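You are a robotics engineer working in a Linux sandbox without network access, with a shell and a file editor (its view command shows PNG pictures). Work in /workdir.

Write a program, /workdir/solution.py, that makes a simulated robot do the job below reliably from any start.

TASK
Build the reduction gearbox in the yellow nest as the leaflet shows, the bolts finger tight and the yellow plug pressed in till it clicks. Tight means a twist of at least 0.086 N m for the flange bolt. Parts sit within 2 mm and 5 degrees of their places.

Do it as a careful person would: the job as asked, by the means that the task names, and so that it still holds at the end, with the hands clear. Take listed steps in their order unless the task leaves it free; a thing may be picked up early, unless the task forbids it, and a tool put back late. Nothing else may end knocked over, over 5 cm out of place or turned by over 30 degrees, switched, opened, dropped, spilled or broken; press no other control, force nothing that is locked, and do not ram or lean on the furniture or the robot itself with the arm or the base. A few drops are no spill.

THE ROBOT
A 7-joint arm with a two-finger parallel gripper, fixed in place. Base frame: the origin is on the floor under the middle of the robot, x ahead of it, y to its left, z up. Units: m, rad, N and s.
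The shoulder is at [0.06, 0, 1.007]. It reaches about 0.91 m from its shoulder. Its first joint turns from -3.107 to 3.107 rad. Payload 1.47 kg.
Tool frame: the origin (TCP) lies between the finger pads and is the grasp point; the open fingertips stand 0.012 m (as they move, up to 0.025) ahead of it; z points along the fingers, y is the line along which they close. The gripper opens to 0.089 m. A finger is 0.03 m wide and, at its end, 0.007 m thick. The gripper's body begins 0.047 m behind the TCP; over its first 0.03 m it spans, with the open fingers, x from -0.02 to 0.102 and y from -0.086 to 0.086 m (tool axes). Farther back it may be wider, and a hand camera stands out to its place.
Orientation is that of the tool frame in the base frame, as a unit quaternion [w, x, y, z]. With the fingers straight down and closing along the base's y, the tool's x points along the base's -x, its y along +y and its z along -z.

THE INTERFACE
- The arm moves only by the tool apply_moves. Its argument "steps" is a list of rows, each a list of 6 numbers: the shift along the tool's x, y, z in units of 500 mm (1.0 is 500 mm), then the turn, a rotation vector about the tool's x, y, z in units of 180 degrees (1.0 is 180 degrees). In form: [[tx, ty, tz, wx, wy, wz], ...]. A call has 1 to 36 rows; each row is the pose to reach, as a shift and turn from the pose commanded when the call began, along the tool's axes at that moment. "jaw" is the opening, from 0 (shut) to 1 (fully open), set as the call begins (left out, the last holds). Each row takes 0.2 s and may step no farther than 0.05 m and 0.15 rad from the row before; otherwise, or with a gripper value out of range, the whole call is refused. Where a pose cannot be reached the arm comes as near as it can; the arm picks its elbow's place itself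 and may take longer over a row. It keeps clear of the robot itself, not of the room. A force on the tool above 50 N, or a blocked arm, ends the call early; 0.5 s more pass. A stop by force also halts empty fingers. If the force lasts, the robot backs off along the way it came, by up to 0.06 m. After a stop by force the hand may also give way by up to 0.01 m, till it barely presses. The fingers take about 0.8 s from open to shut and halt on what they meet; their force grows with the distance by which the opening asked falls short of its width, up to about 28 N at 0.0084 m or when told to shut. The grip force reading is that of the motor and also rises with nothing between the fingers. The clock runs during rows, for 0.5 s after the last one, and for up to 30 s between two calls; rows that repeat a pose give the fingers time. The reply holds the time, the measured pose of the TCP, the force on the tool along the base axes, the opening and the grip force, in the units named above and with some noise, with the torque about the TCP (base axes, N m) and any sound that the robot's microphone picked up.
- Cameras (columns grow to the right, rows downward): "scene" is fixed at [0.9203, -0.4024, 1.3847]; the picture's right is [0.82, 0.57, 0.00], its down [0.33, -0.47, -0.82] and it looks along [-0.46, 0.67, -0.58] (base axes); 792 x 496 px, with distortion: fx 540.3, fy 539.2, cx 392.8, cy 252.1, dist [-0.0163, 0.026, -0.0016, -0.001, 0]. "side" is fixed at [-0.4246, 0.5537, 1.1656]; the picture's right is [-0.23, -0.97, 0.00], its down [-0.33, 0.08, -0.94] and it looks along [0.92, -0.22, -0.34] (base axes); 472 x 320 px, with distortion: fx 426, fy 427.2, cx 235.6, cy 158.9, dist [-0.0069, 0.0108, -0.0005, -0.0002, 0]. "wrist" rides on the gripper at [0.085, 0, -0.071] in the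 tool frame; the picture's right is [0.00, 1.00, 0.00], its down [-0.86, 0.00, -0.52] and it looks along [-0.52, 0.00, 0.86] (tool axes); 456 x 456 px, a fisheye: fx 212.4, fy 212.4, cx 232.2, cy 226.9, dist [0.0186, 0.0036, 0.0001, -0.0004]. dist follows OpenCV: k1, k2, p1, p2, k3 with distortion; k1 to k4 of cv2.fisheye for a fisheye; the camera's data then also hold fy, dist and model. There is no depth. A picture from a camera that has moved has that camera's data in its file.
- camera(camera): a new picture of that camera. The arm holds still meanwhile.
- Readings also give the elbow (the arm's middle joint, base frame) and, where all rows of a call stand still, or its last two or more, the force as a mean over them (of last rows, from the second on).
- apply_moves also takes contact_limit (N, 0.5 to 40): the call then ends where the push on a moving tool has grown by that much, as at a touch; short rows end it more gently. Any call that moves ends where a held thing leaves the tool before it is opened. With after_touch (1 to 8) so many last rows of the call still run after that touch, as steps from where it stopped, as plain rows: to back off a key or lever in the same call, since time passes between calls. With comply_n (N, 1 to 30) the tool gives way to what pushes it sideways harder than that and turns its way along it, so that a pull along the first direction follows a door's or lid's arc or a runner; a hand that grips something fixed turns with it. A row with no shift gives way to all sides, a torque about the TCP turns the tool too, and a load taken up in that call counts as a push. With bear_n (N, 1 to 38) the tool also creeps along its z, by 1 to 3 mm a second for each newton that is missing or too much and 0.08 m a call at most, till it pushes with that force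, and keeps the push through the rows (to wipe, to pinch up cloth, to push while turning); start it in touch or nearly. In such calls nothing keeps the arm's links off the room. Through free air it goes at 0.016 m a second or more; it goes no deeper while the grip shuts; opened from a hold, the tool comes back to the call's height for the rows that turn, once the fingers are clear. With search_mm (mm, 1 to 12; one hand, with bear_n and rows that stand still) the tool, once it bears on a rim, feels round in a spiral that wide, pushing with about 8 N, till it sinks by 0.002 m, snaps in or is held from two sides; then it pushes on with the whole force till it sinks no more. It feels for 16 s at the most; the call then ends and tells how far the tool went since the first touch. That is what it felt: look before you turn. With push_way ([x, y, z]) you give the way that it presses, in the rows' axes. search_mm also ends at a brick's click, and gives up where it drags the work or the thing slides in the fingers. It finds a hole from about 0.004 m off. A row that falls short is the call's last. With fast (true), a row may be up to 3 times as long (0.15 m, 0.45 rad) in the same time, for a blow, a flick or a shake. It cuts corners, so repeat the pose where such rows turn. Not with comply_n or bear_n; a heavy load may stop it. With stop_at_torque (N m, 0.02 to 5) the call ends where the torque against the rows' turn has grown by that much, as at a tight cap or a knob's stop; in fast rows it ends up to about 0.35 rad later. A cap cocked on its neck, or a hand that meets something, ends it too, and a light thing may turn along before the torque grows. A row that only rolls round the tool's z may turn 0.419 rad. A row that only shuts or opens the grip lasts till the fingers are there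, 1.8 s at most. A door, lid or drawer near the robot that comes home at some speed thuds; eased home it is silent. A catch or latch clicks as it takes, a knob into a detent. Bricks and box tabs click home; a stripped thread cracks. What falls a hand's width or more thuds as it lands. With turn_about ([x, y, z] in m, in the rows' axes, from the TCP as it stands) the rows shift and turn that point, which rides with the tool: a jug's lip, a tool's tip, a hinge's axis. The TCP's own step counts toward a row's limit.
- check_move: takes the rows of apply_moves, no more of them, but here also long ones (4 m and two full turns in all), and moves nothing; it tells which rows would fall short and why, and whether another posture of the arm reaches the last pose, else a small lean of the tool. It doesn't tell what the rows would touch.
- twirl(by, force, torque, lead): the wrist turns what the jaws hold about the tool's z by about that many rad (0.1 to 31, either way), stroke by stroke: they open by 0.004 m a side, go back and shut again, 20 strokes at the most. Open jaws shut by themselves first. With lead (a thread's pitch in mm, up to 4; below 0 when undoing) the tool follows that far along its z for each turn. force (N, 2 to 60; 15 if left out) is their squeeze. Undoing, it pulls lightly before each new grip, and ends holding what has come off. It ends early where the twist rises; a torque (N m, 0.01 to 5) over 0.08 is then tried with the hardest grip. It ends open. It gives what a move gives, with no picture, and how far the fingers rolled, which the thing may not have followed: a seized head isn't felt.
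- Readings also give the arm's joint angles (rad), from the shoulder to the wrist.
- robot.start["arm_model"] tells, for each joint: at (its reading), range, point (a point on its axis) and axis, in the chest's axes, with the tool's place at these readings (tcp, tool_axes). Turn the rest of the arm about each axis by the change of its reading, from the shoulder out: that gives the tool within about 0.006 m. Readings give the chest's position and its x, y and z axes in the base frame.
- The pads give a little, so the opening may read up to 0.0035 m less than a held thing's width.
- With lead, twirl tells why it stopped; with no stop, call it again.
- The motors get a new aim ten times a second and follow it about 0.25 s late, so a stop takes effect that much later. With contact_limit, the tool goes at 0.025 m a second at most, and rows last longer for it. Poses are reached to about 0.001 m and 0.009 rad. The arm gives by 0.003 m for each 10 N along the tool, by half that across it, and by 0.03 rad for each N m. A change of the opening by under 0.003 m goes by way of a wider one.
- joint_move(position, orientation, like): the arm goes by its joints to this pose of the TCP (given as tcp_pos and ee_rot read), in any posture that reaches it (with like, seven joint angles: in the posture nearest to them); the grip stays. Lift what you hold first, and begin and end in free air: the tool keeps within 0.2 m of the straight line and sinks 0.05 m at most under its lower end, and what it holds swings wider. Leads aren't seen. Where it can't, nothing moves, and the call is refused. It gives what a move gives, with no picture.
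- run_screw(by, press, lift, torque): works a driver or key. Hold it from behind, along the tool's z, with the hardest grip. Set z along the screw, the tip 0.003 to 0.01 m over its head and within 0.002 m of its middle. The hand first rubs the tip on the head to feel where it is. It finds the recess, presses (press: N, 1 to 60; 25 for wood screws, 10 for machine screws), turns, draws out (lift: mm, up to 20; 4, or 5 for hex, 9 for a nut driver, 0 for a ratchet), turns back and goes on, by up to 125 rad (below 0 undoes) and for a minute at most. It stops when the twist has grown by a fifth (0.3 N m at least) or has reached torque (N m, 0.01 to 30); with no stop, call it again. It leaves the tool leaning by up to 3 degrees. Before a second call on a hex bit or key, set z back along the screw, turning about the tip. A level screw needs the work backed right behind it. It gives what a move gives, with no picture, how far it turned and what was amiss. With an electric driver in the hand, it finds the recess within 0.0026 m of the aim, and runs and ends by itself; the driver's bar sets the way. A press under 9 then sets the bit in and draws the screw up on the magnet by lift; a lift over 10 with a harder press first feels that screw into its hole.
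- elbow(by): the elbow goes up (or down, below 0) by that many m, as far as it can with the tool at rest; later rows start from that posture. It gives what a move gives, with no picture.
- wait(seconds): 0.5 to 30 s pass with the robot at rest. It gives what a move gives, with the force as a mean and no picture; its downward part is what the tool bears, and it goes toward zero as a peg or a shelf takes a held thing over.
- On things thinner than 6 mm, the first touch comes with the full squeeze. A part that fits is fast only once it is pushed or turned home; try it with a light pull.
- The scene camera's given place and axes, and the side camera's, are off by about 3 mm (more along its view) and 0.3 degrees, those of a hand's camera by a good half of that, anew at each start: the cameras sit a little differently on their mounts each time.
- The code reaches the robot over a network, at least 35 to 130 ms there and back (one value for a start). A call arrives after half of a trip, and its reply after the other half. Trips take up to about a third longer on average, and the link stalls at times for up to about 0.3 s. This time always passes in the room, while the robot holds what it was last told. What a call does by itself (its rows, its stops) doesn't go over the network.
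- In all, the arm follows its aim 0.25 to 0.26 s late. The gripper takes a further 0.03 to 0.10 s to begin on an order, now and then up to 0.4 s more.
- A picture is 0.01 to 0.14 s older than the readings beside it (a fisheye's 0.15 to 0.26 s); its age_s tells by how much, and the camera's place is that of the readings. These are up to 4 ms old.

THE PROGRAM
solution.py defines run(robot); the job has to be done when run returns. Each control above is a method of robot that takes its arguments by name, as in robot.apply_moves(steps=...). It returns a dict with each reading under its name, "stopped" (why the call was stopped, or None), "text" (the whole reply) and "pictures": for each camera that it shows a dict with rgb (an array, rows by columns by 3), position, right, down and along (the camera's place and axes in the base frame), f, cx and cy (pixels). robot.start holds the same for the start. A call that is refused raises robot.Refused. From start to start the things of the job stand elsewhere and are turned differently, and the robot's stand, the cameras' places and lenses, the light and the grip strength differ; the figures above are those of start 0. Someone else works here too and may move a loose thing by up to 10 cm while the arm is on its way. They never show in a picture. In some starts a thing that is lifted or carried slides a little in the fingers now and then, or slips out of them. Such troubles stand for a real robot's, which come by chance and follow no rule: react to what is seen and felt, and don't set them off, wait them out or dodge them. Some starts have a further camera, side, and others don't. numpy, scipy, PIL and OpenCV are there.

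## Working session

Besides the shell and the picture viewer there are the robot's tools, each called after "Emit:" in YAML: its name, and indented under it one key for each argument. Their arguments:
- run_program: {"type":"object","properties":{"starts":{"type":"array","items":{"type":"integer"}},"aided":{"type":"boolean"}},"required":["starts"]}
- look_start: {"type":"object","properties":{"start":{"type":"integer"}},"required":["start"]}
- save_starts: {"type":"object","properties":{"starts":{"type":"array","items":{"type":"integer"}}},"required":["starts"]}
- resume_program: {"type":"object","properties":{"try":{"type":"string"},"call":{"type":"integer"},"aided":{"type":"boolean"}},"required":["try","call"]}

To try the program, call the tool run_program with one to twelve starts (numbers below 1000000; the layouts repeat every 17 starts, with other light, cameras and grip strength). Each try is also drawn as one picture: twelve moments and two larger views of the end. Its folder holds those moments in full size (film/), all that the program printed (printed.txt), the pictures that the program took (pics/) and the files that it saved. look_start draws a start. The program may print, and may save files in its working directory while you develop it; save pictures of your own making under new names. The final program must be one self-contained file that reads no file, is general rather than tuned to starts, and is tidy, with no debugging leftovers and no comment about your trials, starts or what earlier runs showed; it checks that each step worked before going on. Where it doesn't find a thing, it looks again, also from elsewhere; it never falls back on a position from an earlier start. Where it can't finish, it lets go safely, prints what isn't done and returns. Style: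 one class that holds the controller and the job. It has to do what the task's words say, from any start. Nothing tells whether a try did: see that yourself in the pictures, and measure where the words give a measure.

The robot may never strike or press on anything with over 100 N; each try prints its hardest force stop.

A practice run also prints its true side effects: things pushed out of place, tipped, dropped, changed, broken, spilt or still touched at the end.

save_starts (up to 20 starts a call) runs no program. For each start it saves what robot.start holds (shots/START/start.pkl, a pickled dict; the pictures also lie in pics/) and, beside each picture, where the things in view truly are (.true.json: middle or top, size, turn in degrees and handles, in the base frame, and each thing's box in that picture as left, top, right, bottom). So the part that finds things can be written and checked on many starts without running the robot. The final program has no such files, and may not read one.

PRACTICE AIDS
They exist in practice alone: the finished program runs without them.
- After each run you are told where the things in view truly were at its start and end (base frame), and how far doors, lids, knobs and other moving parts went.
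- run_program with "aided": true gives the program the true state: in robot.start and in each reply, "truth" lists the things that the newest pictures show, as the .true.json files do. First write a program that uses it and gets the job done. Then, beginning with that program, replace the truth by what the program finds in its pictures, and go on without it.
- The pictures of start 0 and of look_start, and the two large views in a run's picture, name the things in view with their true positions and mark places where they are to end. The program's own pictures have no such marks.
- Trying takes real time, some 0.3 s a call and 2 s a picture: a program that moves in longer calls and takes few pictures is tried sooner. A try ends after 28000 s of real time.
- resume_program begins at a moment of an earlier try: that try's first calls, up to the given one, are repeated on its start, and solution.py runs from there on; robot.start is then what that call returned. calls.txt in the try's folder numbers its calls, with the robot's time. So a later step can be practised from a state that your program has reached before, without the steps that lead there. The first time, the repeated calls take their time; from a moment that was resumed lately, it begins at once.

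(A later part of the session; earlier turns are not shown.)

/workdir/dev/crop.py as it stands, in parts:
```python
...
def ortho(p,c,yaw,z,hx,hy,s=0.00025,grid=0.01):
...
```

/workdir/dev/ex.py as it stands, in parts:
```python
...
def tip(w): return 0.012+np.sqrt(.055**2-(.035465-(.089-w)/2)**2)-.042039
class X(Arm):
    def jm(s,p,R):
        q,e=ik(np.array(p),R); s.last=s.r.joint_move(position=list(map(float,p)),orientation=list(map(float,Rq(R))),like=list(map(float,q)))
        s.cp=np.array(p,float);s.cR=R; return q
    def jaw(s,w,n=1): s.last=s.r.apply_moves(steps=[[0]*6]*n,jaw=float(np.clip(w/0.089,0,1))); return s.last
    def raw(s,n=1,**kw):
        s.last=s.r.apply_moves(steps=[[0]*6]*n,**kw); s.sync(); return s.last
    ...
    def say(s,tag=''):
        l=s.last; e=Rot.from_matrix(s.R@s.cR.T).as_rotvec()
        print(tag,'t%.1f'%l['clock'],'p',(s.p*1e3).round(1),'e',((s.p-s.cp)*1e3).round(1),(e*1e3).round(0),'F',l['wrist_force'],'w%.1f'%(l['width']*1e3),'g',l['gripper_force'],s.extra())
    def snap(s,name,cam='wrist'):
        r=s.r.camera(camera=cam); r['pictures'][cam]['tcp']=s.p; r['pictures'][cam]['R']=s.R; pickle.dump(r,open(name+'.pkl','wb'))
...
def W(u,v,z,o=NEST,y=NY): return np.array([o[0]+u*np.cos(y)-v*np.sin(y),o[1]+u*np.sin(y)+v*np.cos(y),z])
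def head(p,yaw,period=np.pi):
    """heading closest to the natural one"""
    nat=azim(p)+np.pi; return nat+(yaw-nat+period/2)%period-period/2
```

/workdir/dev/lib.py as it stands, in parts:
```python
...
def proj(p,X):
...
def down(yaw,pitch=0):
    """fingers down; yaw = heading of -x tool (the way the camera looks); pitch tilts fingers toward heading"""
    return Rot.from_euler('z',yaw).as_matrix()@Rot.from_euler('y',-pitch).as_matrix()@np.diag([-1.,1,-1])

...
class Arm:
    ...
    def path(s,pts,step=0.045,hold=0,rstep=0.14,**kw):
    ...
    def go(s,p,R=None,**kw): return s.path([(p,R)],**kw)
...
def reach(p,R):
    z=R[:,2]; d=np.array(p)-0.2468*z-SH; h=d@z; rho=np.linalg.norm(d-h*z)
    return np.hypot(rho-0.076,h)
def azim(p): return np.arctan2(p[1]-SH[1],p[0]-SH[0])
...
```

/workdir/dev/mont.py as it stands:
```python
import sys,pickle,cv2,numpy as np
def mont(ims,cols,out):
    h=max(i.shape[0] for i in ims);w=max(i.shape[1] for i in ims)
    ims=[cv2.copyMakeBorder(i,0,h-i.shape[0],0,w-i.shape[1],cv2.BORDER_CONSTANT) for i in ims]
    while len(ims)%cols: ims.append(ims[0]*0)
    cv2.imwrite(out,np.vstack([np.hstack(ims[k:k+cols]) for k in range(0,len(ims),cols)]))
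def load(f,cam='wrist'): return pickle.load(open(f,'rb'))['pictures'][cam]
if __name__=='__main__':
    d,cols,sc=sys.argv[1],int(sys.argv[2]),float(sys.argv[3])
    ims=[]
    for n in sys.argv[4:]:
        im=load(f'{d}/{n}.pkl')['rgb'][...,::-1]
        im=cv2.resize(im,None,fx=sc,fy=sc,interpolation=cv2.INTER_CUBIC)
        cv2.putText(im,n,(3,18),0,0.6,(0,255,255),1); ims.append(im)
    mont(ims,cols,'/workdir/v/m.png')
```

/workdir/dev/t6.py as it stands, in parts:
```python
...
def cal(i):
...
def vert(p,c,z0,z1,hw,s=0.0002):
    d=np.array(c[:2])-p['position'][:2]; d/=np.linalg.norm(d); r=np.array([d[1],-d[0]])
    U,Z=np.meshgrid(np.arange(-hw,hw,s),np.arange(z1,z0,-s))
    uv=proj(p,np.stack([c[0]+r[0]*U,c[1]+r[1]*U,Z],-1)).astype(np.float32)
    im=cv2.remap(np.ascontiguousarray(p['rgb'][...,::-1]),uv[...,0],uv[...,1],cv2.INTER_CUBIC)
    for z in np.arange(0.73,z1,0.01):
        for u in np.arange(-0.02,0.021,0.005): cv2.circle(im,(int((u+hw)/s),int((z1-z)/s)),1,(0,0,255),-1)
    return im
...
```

Emit:
run_program:
  starts: [6]
  aided: true

```text
start 6: the program ran to its end; ended at 35 s after 28 calls; force stops 0; side effects: none; picture: runs/009_start6/film.png
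truly, at the start (base frame, m): lower reducer case middle [0.091, 0.415, 0.743], turned -58.0 degrees; reducer cover middle [0.173, 0.525, 0.757], turned -48.0 degrees; sealed ball bearing middle [0.253, 0.254, 0.736], turned 57.0 degrees; sealed ball bearing middle [0.539, -0.043, 0.736], turned -99.0 degrees; sealed ball bearing middle [0.482, 0.063, 0.736], turned 160.0 degrees; sealed ball bearing middle [0.533, 0.313, 0.736], turned 43.0 degrees; sealed ball bearing middle [0.447, 0.023, 0.736], turned -78.0 degrees; sealed ball bearing middle [0.699, 0.043, 0.736], turned 102.0 degrees; splined input shaft middle [0.546, 0.024, 0.774], turned 7.0 degrees; short layshaft middle [0.471, 0.318, 0.771], turned -43.0 degrees; plain drive shaft middle [0.611, 0.12, 0.784], turned -45.0 degrees; reducer gear middle [-0.005, 0.541, 0.736], turned -26.0 degrees; reducer gear middle [0.067, 0.613, 0.736], turned 117.0 degrees; brass spacer tube middle [0.351, 0.158, 0.739], turned -114.0 degrees; black dowel middle [0.388, 0.179, 0.741], turned 147.0 degrees; black dowel middle [0.459, 0.104, 0.741], turned 133.0 degrees
truly, at the end (base frame, m): lower reducer case middle [0.374, 0.332, 0.755], turned -45.0 degrees; reducer cover middle [0.173, 0.525, 0.757], turned -48.0 degrees; sealed ball bearing middle [0.253, 0.254, 0.736], turned 57.0 degrees; sealed ball bearing middle [0.539, -0.043, 0.736], turned -99.0 degrees; sealed ball bearing middle [0.482, 0.063, 0.736], turned 160.0 degrees; sealed ball bearing middle [0.533, 0.313, 0.736], turned 43.0 degrees; sealed ball bearing middle [0.447, 0.023, 0.736], turned -78.0 degrees; sealed ball bearing middle [0.699, 0.043, 0.736], turned 102.0 degrees; splined input shaft middle [0.546, 0.024, 0.774], turned 7.0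 degrees; short layshaft middle [0.471, 0.318, 0.771], turned -43.0 degrees; plain drive shaft middle [0.611, 0.12, 0.784], turned -45.0 degrees; reducer gear middle [-0.005, 0.541, 0.736], turned -26.0 degrees; reducer gear middle [0.067, 0.613, 0.736], turned 117.0 degrees; brass spacer tube middle [0.351, 0.158, 0.739], turned -114.0 degrees; black dowel middle [0.388, 0.179, 0.741], turned 147.0 degrees; black dowel middle [0.459, 0.104, 0.741], turned 133.0 degrees
[ 1.457 -0.081  0.     2.42   0.     0.802 -0.674]
jm t2.7 p [105.6 401.6 874.5] e [-0.5 -0.5  0.3] [-0. -4. -1.] F [0.0, -0.5, -0.9] w88.7 g 0.0 
[1.337, -0.086, 0.122, 2.423, 0.009, 0.801, -0.677]
above t4.3 p [106.4 401.6 784.9] e [ 0.3 -0.5  0.7] [ 1. -3.  0.] F [-0.1, -0.1, -0.7] w88.7 g 0.0 joints allow a turn about the tool's z of: [3.84, -2.443]
down t6.5 p [105.5 402.  754.9] e [-0.6 -0.1  0.7] [ 1. -3.  0.] F [0.3, -0.4, -0.6] w88.7 g 0.1 joints allow a turn about the tool's z of: [4.189, -3.142]
shut t8.1 p [105.2 401.4 755.1] e [-0.9 -0.7  0.9] [ 1. -3. -1.] F [-0.4, -0.2, 0.3] w82.6 g 27.8 joints allow a turn about the tool's z of: [4.189, -3.142]
lift t10.1 p [104.6 401.  855.3] e [-1.5 -1.1  1.1] [-1. -2. -1.] F [-0.1, 0.4, -4.5] w82.6 g 27.9 joints allow a turn about the tool's z of: [3.665, -2.269]
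[-0.17, -0.32, -3.44] [-0.01, -0.06, -0.04]
[ 0.773  0.131  0.     2.226  0.     0.784 -1.583]
jm t11.9 p [392.2 323.5 856. ] e [ 0.6  0.1 -0.2] [-1. -2. -3.] F [1.1, -0.2, -2.7] w82.6 g 28.0 
above t13.7 p [390.9 322.9 789.7] e [-0.7 -0.5 -0.5] [ 0. -4. -5.] F [-0.1, 0.0, -3.0] w82.6 g 27.9 joints allow a turn about the tool's z of: [5.411, -1.571]
in t15.6 p [392.3 324.  770.2] e [0. 0. 0.] [0. 0. 0.] F [-0.2, -0.3, -0.5] w82.6 g 27.4 joints allow a turn about the tool's z of: [5.411, -2.269] | stopped in row 6: the force on the tool changed by as much as was asked; the commanded pose now lies on the row's line, as far along as the tool got
rest t16.9 p [392.2 323.8 770.2] e [0. 0. 0.] [0. 0. 0.] F [0.7, -0.3, -3.3] w82.6 g 27.7 joints allow a turn about the tool's z of: [5.411, -2.269]
open t17.9 p [392.3 324.  770.4] e [0.1 0.2 0.2] [0. 0. 0.] F [0.1, 0.8, 0.4] w88.9 g 0.2 joints allow a turn about the tool's z of: [5.411, -2.269]
bolt t25.8 p [338.2 239.7 873.3] e [0. 0. 0.] [0. 0. 0.] F [-0.3, -0.3, 0.0] w88.9 g 0.1 joints allow a turn about the tool's z of: [1.222, -5.76]
bolt t28.9 p [329.8 241.9 855.5] e [0. 0. 0.] [0. 0. 0.] F [-0.4, 0.0, 1.2] w88.9 g 0.0 joints allow a turn about the tool's z of: [2.094, -4.189]
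plug t33.1 p [328.4 474.6 842.8] e [0. 0. 0.] [0. 0. 0.] F [-0.1, -0.4, 0.5] w88.9 g 0.0 joints allow a turn about the tool's z of: [1.571, -5.236]
plug t35.4 p [320.2 476.3 825. ] e [0. 0. 0.] [0. 0. 0.] F [-0.2, -0.2, -0.3] w88.9 g 0.1 joints allow a turn about the tool's z of: [2.443, -5.061]
```

```bash
cd /workdir; python dev/mont.py runs/009_start6 4 1 c0 c1 c2 c4 bolt0 bolt1 plug0 plug1
```

```text
(no output)
```

View /workdir/v/m.png

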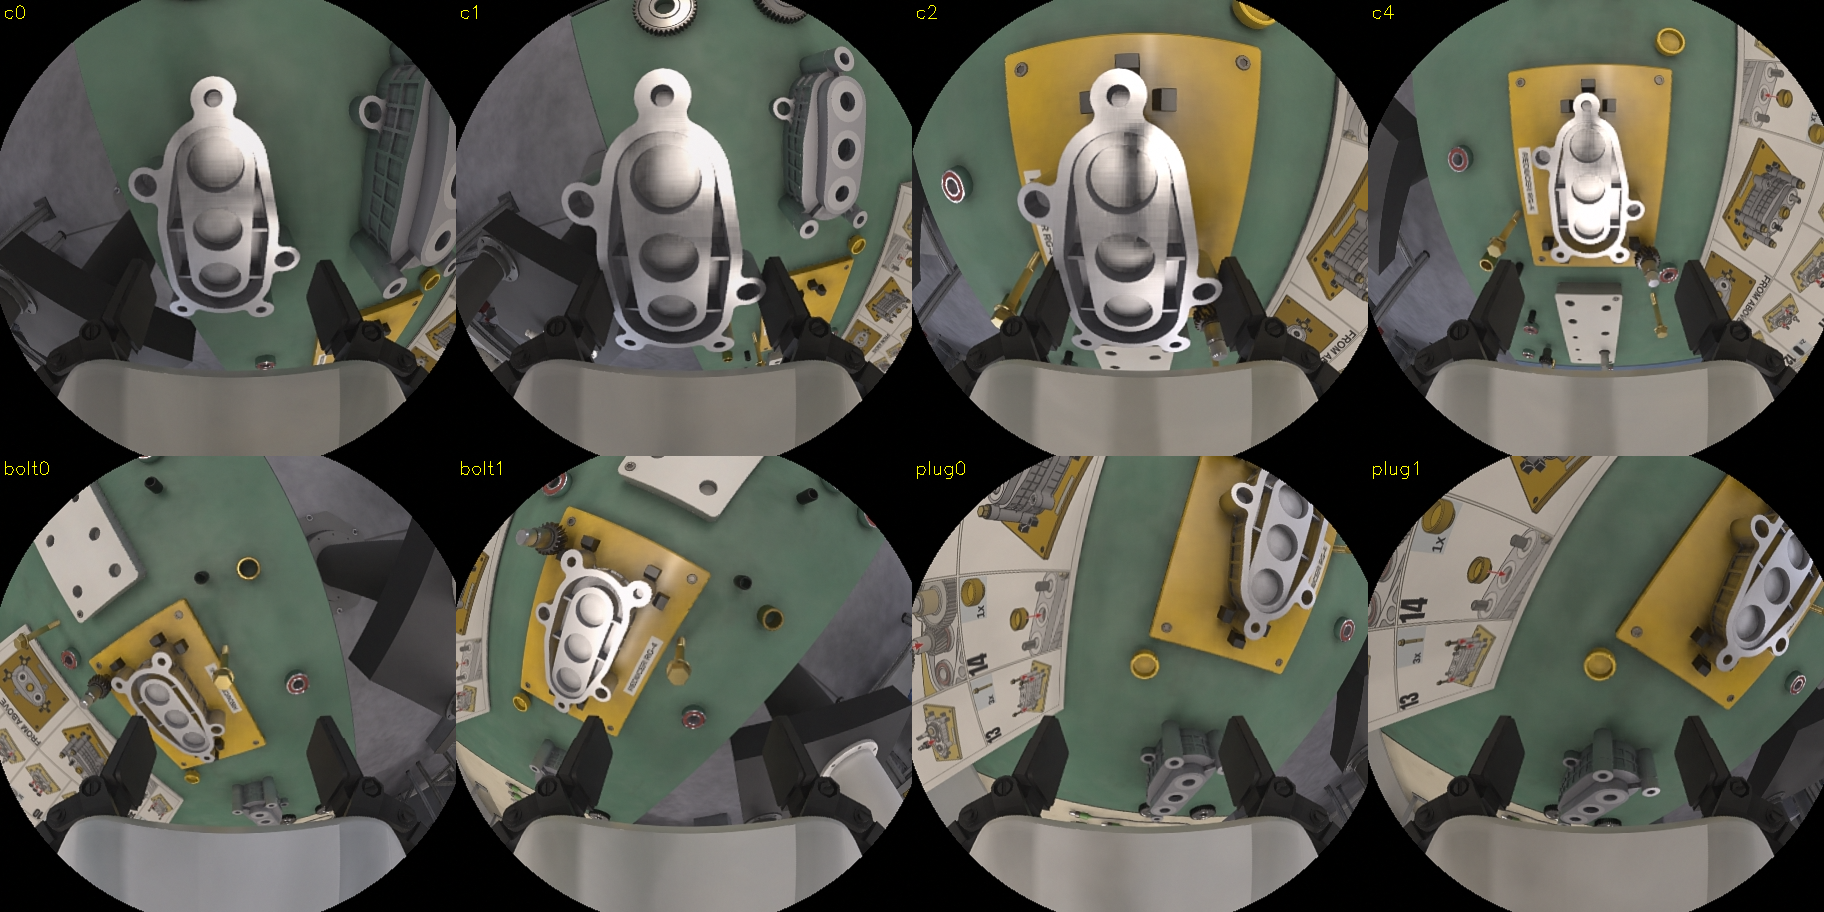

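```bash
cd /workdir; cat runs/009_start6/calls.txt | tr '\n' ';'; cat > dev/t10.py <<'E'
import sys; sys.path.insert(0,'/workdir/dev')
from t7 import *
f,V=cal(6)
ims=[]
for nm,P in (('bolt',(.3375,.2400)),('plug',(.328,.4747))):
    for k in (0,1):
        p=f(load(f'runs/009_start6/{nm}{k}.pkl'))
        ims.append(ortho(p,P,0,.803 if nm=='bolt' else .744,.02,.02,0.0001,0.005))
        ims.append(vert(p,P,0.72,0.82,0.02,0.00025))
mont(ims,4,'v/m.png')
E
python dev/t10.py
```

```text
1 2.7 s joint_move;2 4.3 s apply_moves;3 4.3 s camera;4 6.5 s apply_moves;5 8.1 s apply_moves;6 10.1 s apply_moves;7 10.2 s camera;8 11.9 s joint_move;9 13.7 s apply_moves;10 13.7 s camera;11 15.6 s apply_moves;12 16.9 s apply_moves;13 17.0 s camera;14 17.9 s apply_moves;15 19.9 s apply_moves;16 19.9 s camera;17 24.6 s joint_move;18 25.8 s apply_moves;19 25.9 s camera;20 27.7 s joint_move;21 28.9 s apply_moves;22 28.9 s camera;23 31.2 s joint_move;24 33.1 s apply_moves;25 33.2 s camera;26 34.3 s joint_move;27 35.4 s apply_moves;28 35.5 s camera;
```

View /workdir/v/m.png

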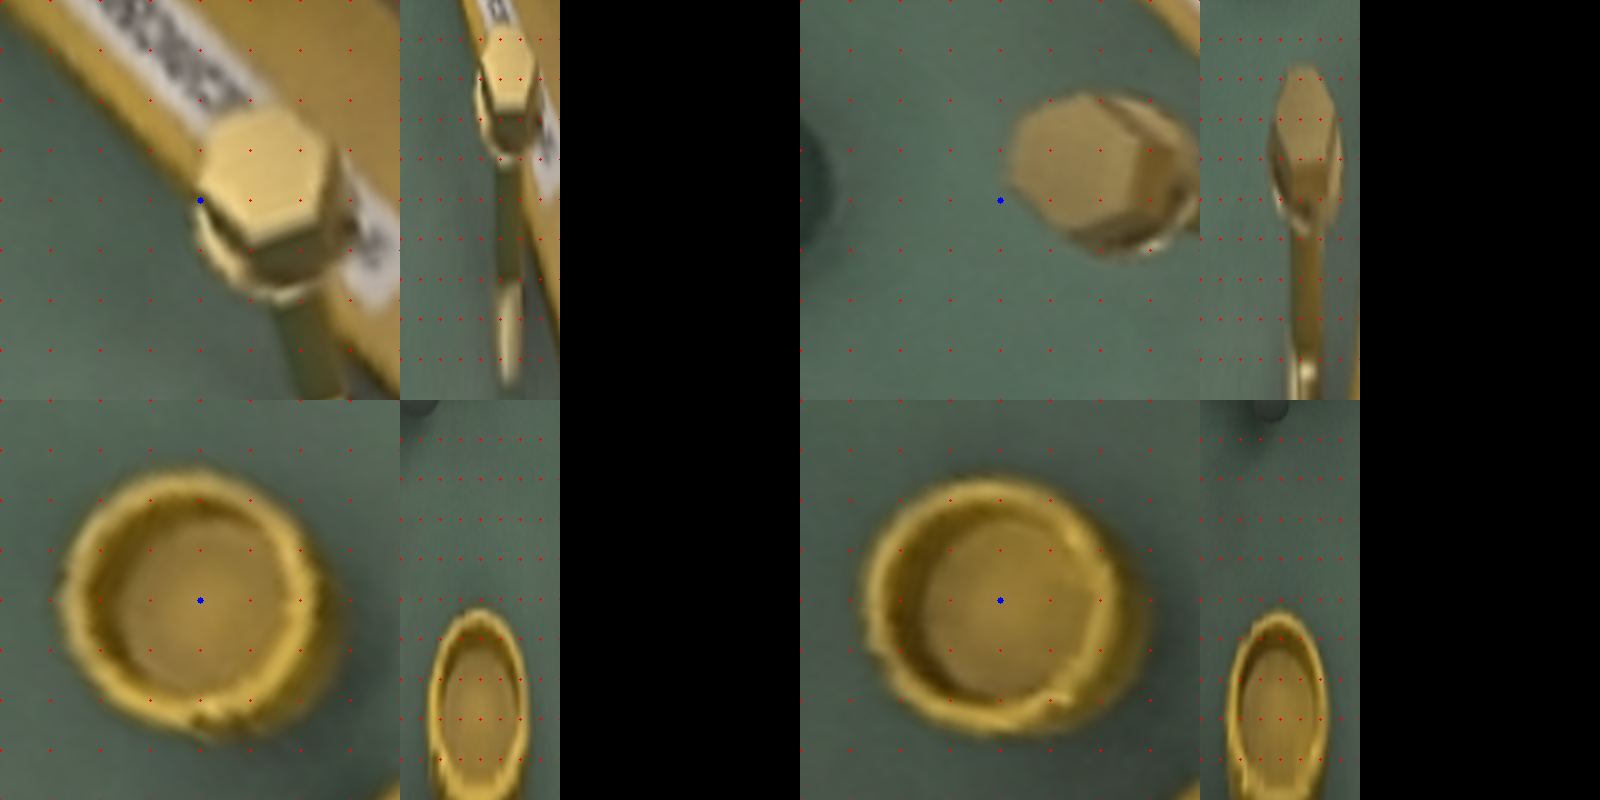

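```bash
cd /workdir; cat >> dev/ex.py <<'E'
def pick(a,P,ztip,d,yaw=None,op=None,name='',clear=.87):
    """returns the offset of the part's axis in the tool frame"""
    g=np.array([P[0],P[1],ztip+tip(d)]); R=down(head(g,yaw) if yaw is not None else azim(g)+np.pi)
    if a.cp[2]<clear-.001: a.go([*a.cp[:2],clear])
    a.jm([*g[:2],max(clear,g[2]+.03)],R)
    a.go(g+[0,0,.02],jaw=(op or d+.016)/.089)
    a.go(g,step=.01,hold=3); 
    a.jaw(0); a.say(name+' shut'); off=a.R.T@(np.array([P[0],P[1],a.p[2]])-a.p); off[1]=0
    dz=a.p[2]-g[2]
    a.go([*g[:2],max(clear,g[2]+.08)],hold=3); print('   wt',a.last.get('mean force'),'w',a.last['width']); a.snap(name+'_hand')
    return off,dz
def over(a,T,z,yaw,off,name='',clear=.87):
    R=down(head(T,yaw) if yaw is not None else azim(T)+np.pi); t=np.array([T[0],T[1],z])-R@off
    a.jm([*t[:2],max(clear,z+.02)],R); a.go(t,hold=4); a.say(name+' over'); a.snap(name+'_over'); return t
E
cat > solution.py <<'E'
import sys; sys.path.insert(0,'/workdir/dev')
from ex import *
def run(robot):
    a=X(robot)
    B=[(.253,.254),(.539,-.043),(.699,.043)]
    for k,(b,u) in enumerate(zip(B,(0,.0375,-.0375))):
        off,dz=pick(a,b,.737,.028,name=f'b{k}')
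        z=.742+.022+.007+tip(.028)+dz   # bearing foot level with the boss
        t=over(a,W(u,0,0),z+.006,NY,off,f'b{k}')
        a.go(t-[0,0,.006+.003],step=.003,hold=2,contact_limit=5); a.say('in'); print('   depth',(z-a.p[2])*1e3)
        if k==0:
            a.raw(5,bear_n=8); a.say('bear'); print('   depth',(z-a.p[2])*1e3)
        a.jaw(.035); a.say('open')
        a.go([*t[:2],.84],hold=3); a.snap(f'b{k}_after')
        a.jaw(0)
        a.go([*t[:2],.742+.03+tip(0)]); a.go([*t[:2],.742+.018+tip(0)],step=.003,contact_limit=8); a.say('touch'); print('   tip z',(a.p[2]-tip(0)-.742)*1e3)
        a.raw(6,bear_n=20); a.say('push'); print('   tip z',(a.p[2]-tip(0)-.742)*1e3)
        a.go([*t[:2],.86],hold=3,jaw=1); a.snap(f'b{k}_end')
E
```

```text
(no output)
```

Emit:
resume_program:
  try: "009_start6"
  call: 15
  aided: true

```text
start 6: the program ran to its end; ended at 97 s after 61 calls; force stops 0; side effects: none; picture: runs/010_start6/film.png
truly, at the start (base frame, m): lower reducer case middle [0.091, 0.415, 0.743], turned -58.0 degrees; reducer cover middle [0.173, 0.525, 0.757], turned -48.0 degrees; sealed ball bearing middle [0.253, 0.254, 0.736], turned 57.0 degrees; sealed ball bearing middle [0.539, -0.043, 0.736], turned -99.0 degrees; sealed ball bearing middle [0.482, 0.063, 0.736], turned 160.0 degrees; sealed ball bearing middle [0.533, 0.313, 0.736], turned 43.0 degrees; sealed ball bearing middle [0.447, 0.023, 0.736], turned -78.0 degrees; sealed ball bearing middle [0.699, 0.043, 0.736], turned 102.0 degrees; splined input shaft middle [0.546, 0.024, 0.774], turned 7.0 degrees; short layshaft middle [0.471, 0.318, 0.771], turned -43.0 degrees; plain drive shaft middle [0.611, 0.12, 0.784], turned -45.0 degrees;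 reducer gear middle [-0.005, 0.541, 0.736], turned -26.0 degrees; reducer gear middle [0.067, 0.613, 0.736], turned 117.0 degrees; brass spacer tube middle [0.351, 0.158, 0.739], turned -114.0 degrees; black dowel middle [0.388, 0.179, 0.741], turned 147.0 degrees; black dowel middle [0.459, 0.104, 0.741], turned 133.0 degrees
truly, at the end (base frame, m): lower reducer case middle [0.374, 0.332, 0.755], turned -45.0 degrees; reducer cover middle [0.173, 0.525, 0.757], turned -48.0 degrees; sealed ball bearing middle [0.373, 0.33, 0.762], turned 139.0 degrees; sealed ball bearing middle [0.399, 0.303, 0.762], turned -141.0 degrees; sealed ball bearing middle [0.479, 0.063, 0.736], turned 160.0 degrees; sealed ball bearing middle [0.533, 0.313, 0.736], turned 43.0 degrees; sealed ball bearing middle [0.447, 0.023, 0.736], turned -78.0 degrees; sealed ball bearing middle [0.346, 0.357, 0.765], turned 23.0 degrees; splined input shaft middle [0.502, 0.053, 0.742], turned -167.0 degrees; short layshaft middle [0.471, 0.318, 0.771], turned -43.0 degrees; plain drive shaft middle [0.611, 0.12, 0.784], turned -45.0 degrees; reducer gear middle [-0.005, 0.541, 0.736], turned -26.0 degrees; reducer gear middle [0.067, 0.613, 0.736], turned 117.0 degrees; brass spacer tube middle [0.351, 0.158, 0.739], turned -114.0 degrees; black dowel middle [0.388, 0.179, 0.741], turned 147.0 degrees; black dowel middle [0.459, 0.104, 0.741], turned 133.0 degrees
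w0.0 g 22.3 joints allow a turn about the tool's z of: [5.236, -2.269]
   tip z 25.986177262376508
b1 shut t53.8 p [539.1 -42.8 762.2] e [0.1 0.2 0.5] [-0. -2. -2.] F [-0.2, -0.3, 0.3] w28.2 g 27.9 joints allow a turn about the tool's z of: [3.84, -3.84]
   wt [-0.27, 0.09, 0.04] w 0.0282
b1 over t59.8 p [400.9 305.  800.9] e [ 0.9  0.9 -1.3] [ 2.  4. -3.] F [0.0, -0.1, -0.1] w28.2 g 28.0 joints allow a turn about the tool's z of: [1.571, -5.236]
in t61.6 p [400.3 304.4 794.7] e [0.3 0.3 1.5] [ 2.  4. -3.] F [-0.7, -1.0, 0.3] w28.2 g 28.2 joints allow a turn about the tool's z of: [2.269, -5.236]
   depth 1.5000000000000568
open t62.6 p [400.3 304.4 794.7] e [0.3 0.3 1.5] [ 2.  4. -3.] F [0.6, 0.2, -0.2] w35.0 g 0.1 joints allow a turn about the tool's z of: [2.269, -5.236]
touch t67.8 p [399.2 304.5 792.4] e [0. 0. 0.] [0. 0. 0.] F [0.1, -0.2, 0.7] w0.0 g 22.7 joints allow a turn about the tool's z of: [2.269, -5.236] | stopped in row 4: the force on the tool changed by as much as was asked; the commanded pose now lies on the row's line, as far along as the tool got
   tip z 26.186177262376486
push t69.5 p [400.8 305.8 792.2] e [0. 0. 0.] [0. 0. 0.] F [-5.7, -5.2, 20.5] w0.0 g 22.3 joints allow a turn about the tool's z of: [2.269, -5.236]
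   tip z 25.986177262376508
b2 shut t78.9 p [699.8  43.5 762.7] e [0.8 0.5 1. ] [-2.  2.  1.] F [0.2, -0.3, -0.8] w27.6 g 27.5 joints allow a turn about the tool's z of: [3.491, -3.491]
   wt [0.08, -0.11, 0.05] w 0.0276
b2 over t85.7 p [372.2 352.2 804.2] e [25.8 -5.6  1.5] [  -2.   -4. -137.] F [0.8, -0.1, 0.2] w0.0 g 22.2 joints allow a turn about the tool's z of: [5.061, -1.745]
in t87.5 p [372.9 353.1 795.6] e [26.5 -4.7  1.9] [  -2.   -4. -137.] F [0.5, -0.3, -0.4] w0.0 g 22.9 joints allow a turn about the tool's z of: [5.061, -2.443]
   depth 1.100000000000101
open t88.6 p [372.9 354.2 797. ] e [26.5 -3.6  3.3] [   1.   -7. -137.] F [1.9, 2.1, 0.8] w35.6 g 0.0 joints allow a turn about the tool's z of: [5.061, -2.443]
touch t93.7 p [372.9 352.6 792.4] e [0. 0. 0.] [0. 0. 0.] F [2.1, -0.1, 0.3] w0.0 g 23.1 joints allow a turn about the tool's z of: [5.061, -2.443] | stopped in row 5: the force on the tool changed by as much as was asked; the commanded pose now lies on the row's line, as far along as the tool got
   tip z 26.186177262376486
push t95.5 p [373.  352.7 792.2] e [0. 0. 0.] [0. 0. 0.] F [-3.8, -7.2, 20.9] w0.0 g 22.1 joints allow a turn about the tool's z of: [5.061, -2.443]
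   tip z 25.986177262376508
```

```bash
cd /workdir; head -12 runs/010_start6/printed.txt | cut -c1-330; python dev/mont.py runs/010_start6 4 1 b0_hand b0_over b0_after b0_end b1_hand b2_hand b2_over b2_end; ls runs/010_start6 runs/010_start6/film; tail -25 runs/010_start6/calls.txt | tr '\n' ';'
```

```text
b0 shut t27.6 p [252.3 254.6 763.3] e [-0.7  0.6  1.6] [ 2. -4.  1.] F [0.3, -0.7, 0.0] w27.9 g 27.2 joints allow a turn about the tool's z of: [2.967, -2.967]
   wt [-0.14, -0.36, 0.16] w 0.0279
b0 over t33.6 p [374.7 330.1 803. ] e [ 1.3 -0.6 -0.3] [ 1.  2. -0.] F [1.0, -0.7, -0.1] w27.9 g 27.6 joints allow a turn about the tool's z of: [5.236, -1.571]
in t35.5 p [373.6 330.3 794.5] e [ 0.2 -0.4  0.2] [ 1.  2. -0.] F [-0.4, 0.3, 0.3] w27.9 g 28.3 joints allow a turn about the tool's z of: [5.236, -1.571]
   depth 2.8000000000000247
bear t37.0 p [374.  330.8 789.4] e [0. 0. 0.] [0. 0. 0.] F [-2.5, -2.7, 8.9] w27.9 g 28.2 joints allow a turn about the tool's z of: [5.236, -1.571]
   depth 7.900000000000018
open t38.4 p [374.  330.7 789.3] e [ 0.  -0.1 -0.1] [-1.  3.  0.] F [-0.8, 0.6, 0.6] w34.8 g 0.0 joints allow a turn about the tool's z of: [5.236, -1.571]
touch t43.2 p [375.2 330.  792.3] e [0. 0. 0.] [0. 0. 0.] F [0.0, -0.7, 0.5] w0.0 g 22.0 joints allow a turn about the tool's z of: [5.236, -1.571] | stopped in row 3: the force on the tool changed by as much as was asked; the commanded pose now lies on the row's line, as far along as the tool got
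   tip z 26.0861772623765
push t45.0 p [375.6 330.3 792.2] e [0. 0. 0.] [0. 0. 0.] F [-4.8, -4.8, 18.2] w0.0 g 22.3 joints allow a turn about the tool's z of: [5.236, -2.269]
   tip z 25.986177262376508
runs/010_start6:
b0_after.pkl
b0_end.pkl
b0_hand.pkl
b0_over.pkl
b1_after.pkl
b1_end.pkl
b1_hand.pkl
b1_over.pkl
b2_after.pkl
b2_end.pkl
b2_hand.pkl
b2_over.pkl
calls.txt
film
film.png
pics
printed.txt
solution.py

runs/010_start6/film:
00_0s.png
01_12s.png
02_17s.png
03_29s.png
04_35s.png
05_47s.png
06_53s.png
07_64s.png
08_70s.png
09_81s.png
10_87s.png
11_97s.png
52 66.3 s apply_moves;53 67.8 s apply_moves;54 69.5 s apply_moves;55 71.1 s apply_moves;56 71.1 s camera;57 71.9 s apply_moves;58 74.3 s joint_move;59 76.0 s apply_moves;60 77.8 s apply_moves;61 78.9 s apply_moves;62 81.4 s apply_moves;63 81.5 s camera;64 83.9 s joint_move;65 85.7 s apply_moves;66 85.7 s camera;67 87.5 s apply_moves;68 88.6 s apply_moves;69 90.2 s apply_moves;70 90.2 s camera;71 91.4 s apply_moves;72 92.1 s apply_moves;73 93.7 s apply_moves;74 95.5 s apply_moves;75 97.0 s apply_moves;76 97.1 s camera;
```

View /workdir/v/m.png

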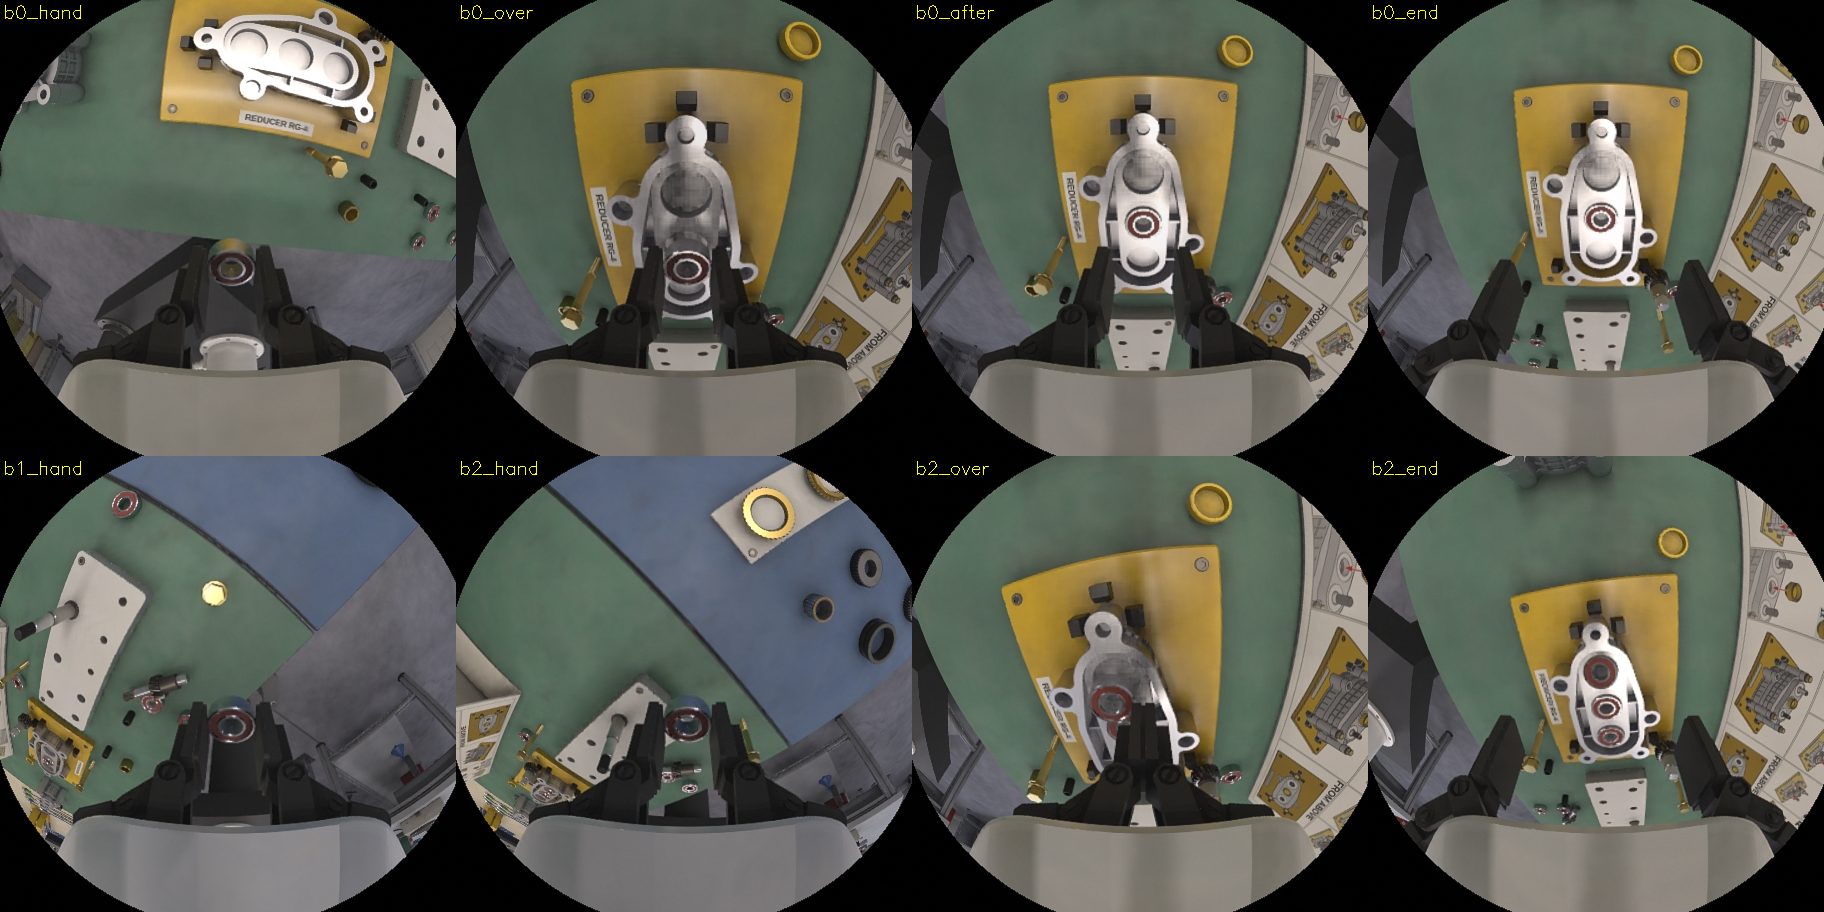

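View /workdir/runs/010_start6/film.png

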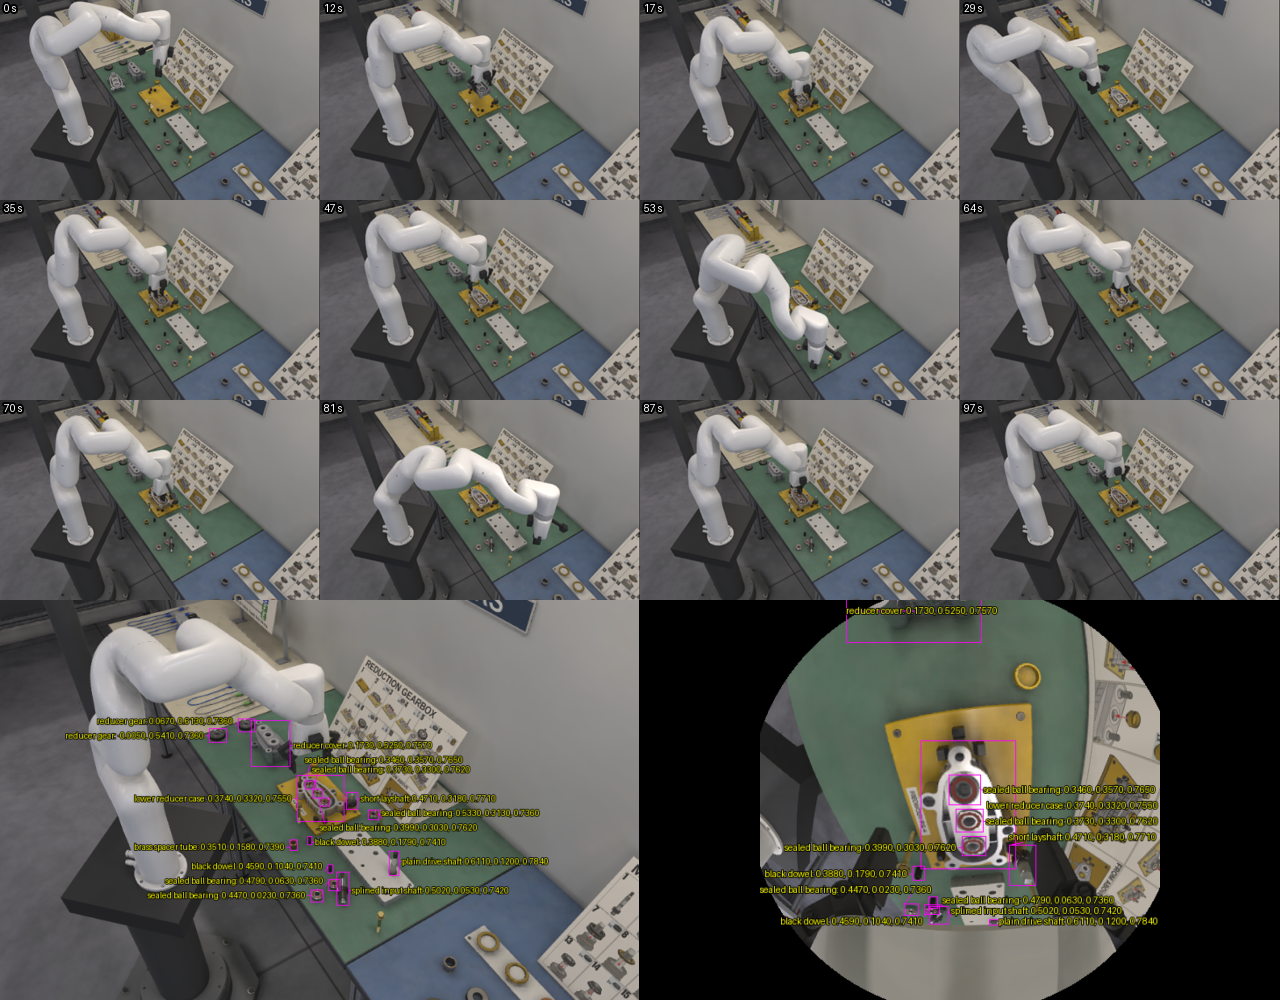

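```bash
cd /workdir; cat > solution.py <<'E'
import sys; sys.path.insert(0,'/workdir/dev')
from ex import *
def run(robot):
    a=X(robot); c=robot.start['pictures']['scene']; o=np.array(c['position']); print(o,c['along'])
    d=np.array(c['along']); y=np.arctan2(d[1],d[0])
    for k,(dy,w) in enumerate(((0,.089),(0,.04),(0,.012),(np.pi/2,.012),(np.pi,.04))):
        R=Rot.from_euler('z',y).as_matrix()@Rot.from_euler('y',np.arcsin(-d[2])).as_matrix()@down(dy)
        for s in np.arange(.25,.8,.01):
            p=o+d*s+R[:,2]*.04
            if reach(p,R)<.61: break
        print(s); a.jm(p,R); a.jaw(w,5); a.snap(f'g{k}','scene')
E
```

```text
(no output)
```

Emit:
run_program:
  starts: [6]
  aided: true

```text
start 6: the program ran to its end; ended at 21 s after 15 calls; force stops 0; side effects: none; picture: runs/011_start6/film.png
truly, at the start (base frame, m): lower reducer case middle [0.091, 0.415, 0.743], turned -58.0 degrees; reducer cover middle [0.173, 0.525, 0.757], turned -48.0 degrees; sealed ball bearing middle [0.253, 0.254, 0.736], turned 57.0 degrees; sealed ball bearing middle [0.539, -0.043, 0.736], turned -99.0 degrees; sealed ball bearing middle [0.482, 0.063, 0.736], turned 160.0 degrees; sealed ball bearing middle [0.533, 0.313, 0.736], turned 43.0 degrees; sealed ball bearing middle [0.447, 0.023, 0.736], turned -78.0 degrees; sealed ball bearing middle [0.699, 0.043, 0.736], turned 102.0 degrees; splined input shaft middle [0.546, 0.024, 0.774], turned 7.0 degrees; short layshaft middle [0.471, 0.318, 0.771], turned -43.0 degrees; plain drive shaft middle [0.611, 0.12, 0.784], turned -45.0 degrees; reducer gear middle [-0.005, 0.541, 0.736], turned -26.0 degrees; reducer gear middle [0.067, 0.613, 0.736], turned 117.0 degrees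; brass spacer tube middle [0.351, 0.158, 0.739], turned -114.0 degrees; black dowel middle [0.388, 0.179, 0.741], turned 147.0 degrees; black dowel middle [0.459, 0.104, 0.741], turned 133.0 degrees
truly, at the end (base frame, m): lower reducer case middle [0.091, 0.415, 0.743], turned -58.0 degrees; reducer cover middle [0.173, 0.525, 0.757], turned -48.0 degrees; sealed ball bearing middle [0.253, 0.254, 0.736], turned 57.0 degrees; sealed ball bearing middle [0.539, -0.043, 0.736], turned -99.0 degrees; sealed ball bearing middle [0.482, 0.063, 0.736], turned 160.0 degrees; sealed ball bearing middle [0.533, 0.313, 0.736], turned 43.0 degrees; sealed ball bearing middle [0.447, 0.023, 0.736], turned -78.0 degrees; sealed ball bearing middle [0.699, 0.043, 0.736], turned 102.0 degrees; splined input shaft middle [0.546, 0.024, 0.774], turned 7.0 degrees; short layshaft middle [0.471, 0.318, 0.771], turned -43.0 degrees; plain drive shaft middle [0.611, 0.12, 0.784], turned -45.0 degrees; reducer gear middle [-0.005, 0.541, 0.736], turned -26.0 degrees; reducer gear middle [0.067, 0.613, 0.736], turned 117.0 degrees; brass spacer tube middle [0.351, 0.158, 0.739], turned -114.0 degrees; black dowel middle [0.388, 0.179, 0.741], turned 147.0 degrees; black dowel middle [0.459, 0.104, 0.741], turned 133.0 degrees
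[ 0.617 -0.676  1.78 ] [-0.166  0.678 -0.716]
0.5700000000000003
0.5700000000000003
0.5700000000000003
0.5700000000000003
0.5700000000000003
```

```bash
cd /workdir; cat > dev/t11.py <<'E'
import sys,glob; sys.path.insert(0,'/workdir/dev')
from crop import *
ims=[]
for k in range(5):
    p=load(sorted(glob.glob('runs/*_start6/g0.pkl'))[-1].replace('g0',f'g{k}'),'scene'); R=p['R']; e=R[:,0] if k==3 else R[:,1]
    s=.0004; U,Z=np.meshgrid(np.arange(-.12,.12,s),np.arange(-.2,.04,s))
    uv=proj(p,p['tcp']+U[...,None]*e+Z[...,None]*R[:,2]).astype(np.float32)
    im=cv2.remap(np.ascontiguousarray(p['rgb'][...,::-1]),uv[...,0],uv[...,1],cv2.INTER_CUBIC)
    im=(255*(im/255.)**.6).astype(np.uint8)
    for u in range(-11,12):
        for z in range(-19,4): cv2.circle(im,(int((u*.01+.12)/s),int((z*.01+.2)/s)),3 if u==0==z else 1,(0,0,255) if u%5 or z%5 else (255,0,0),-1)
    ims.append(im)
mont(ims,3,'v/m.png')
E
python dev/t11.py
```

```text
(no output)
```

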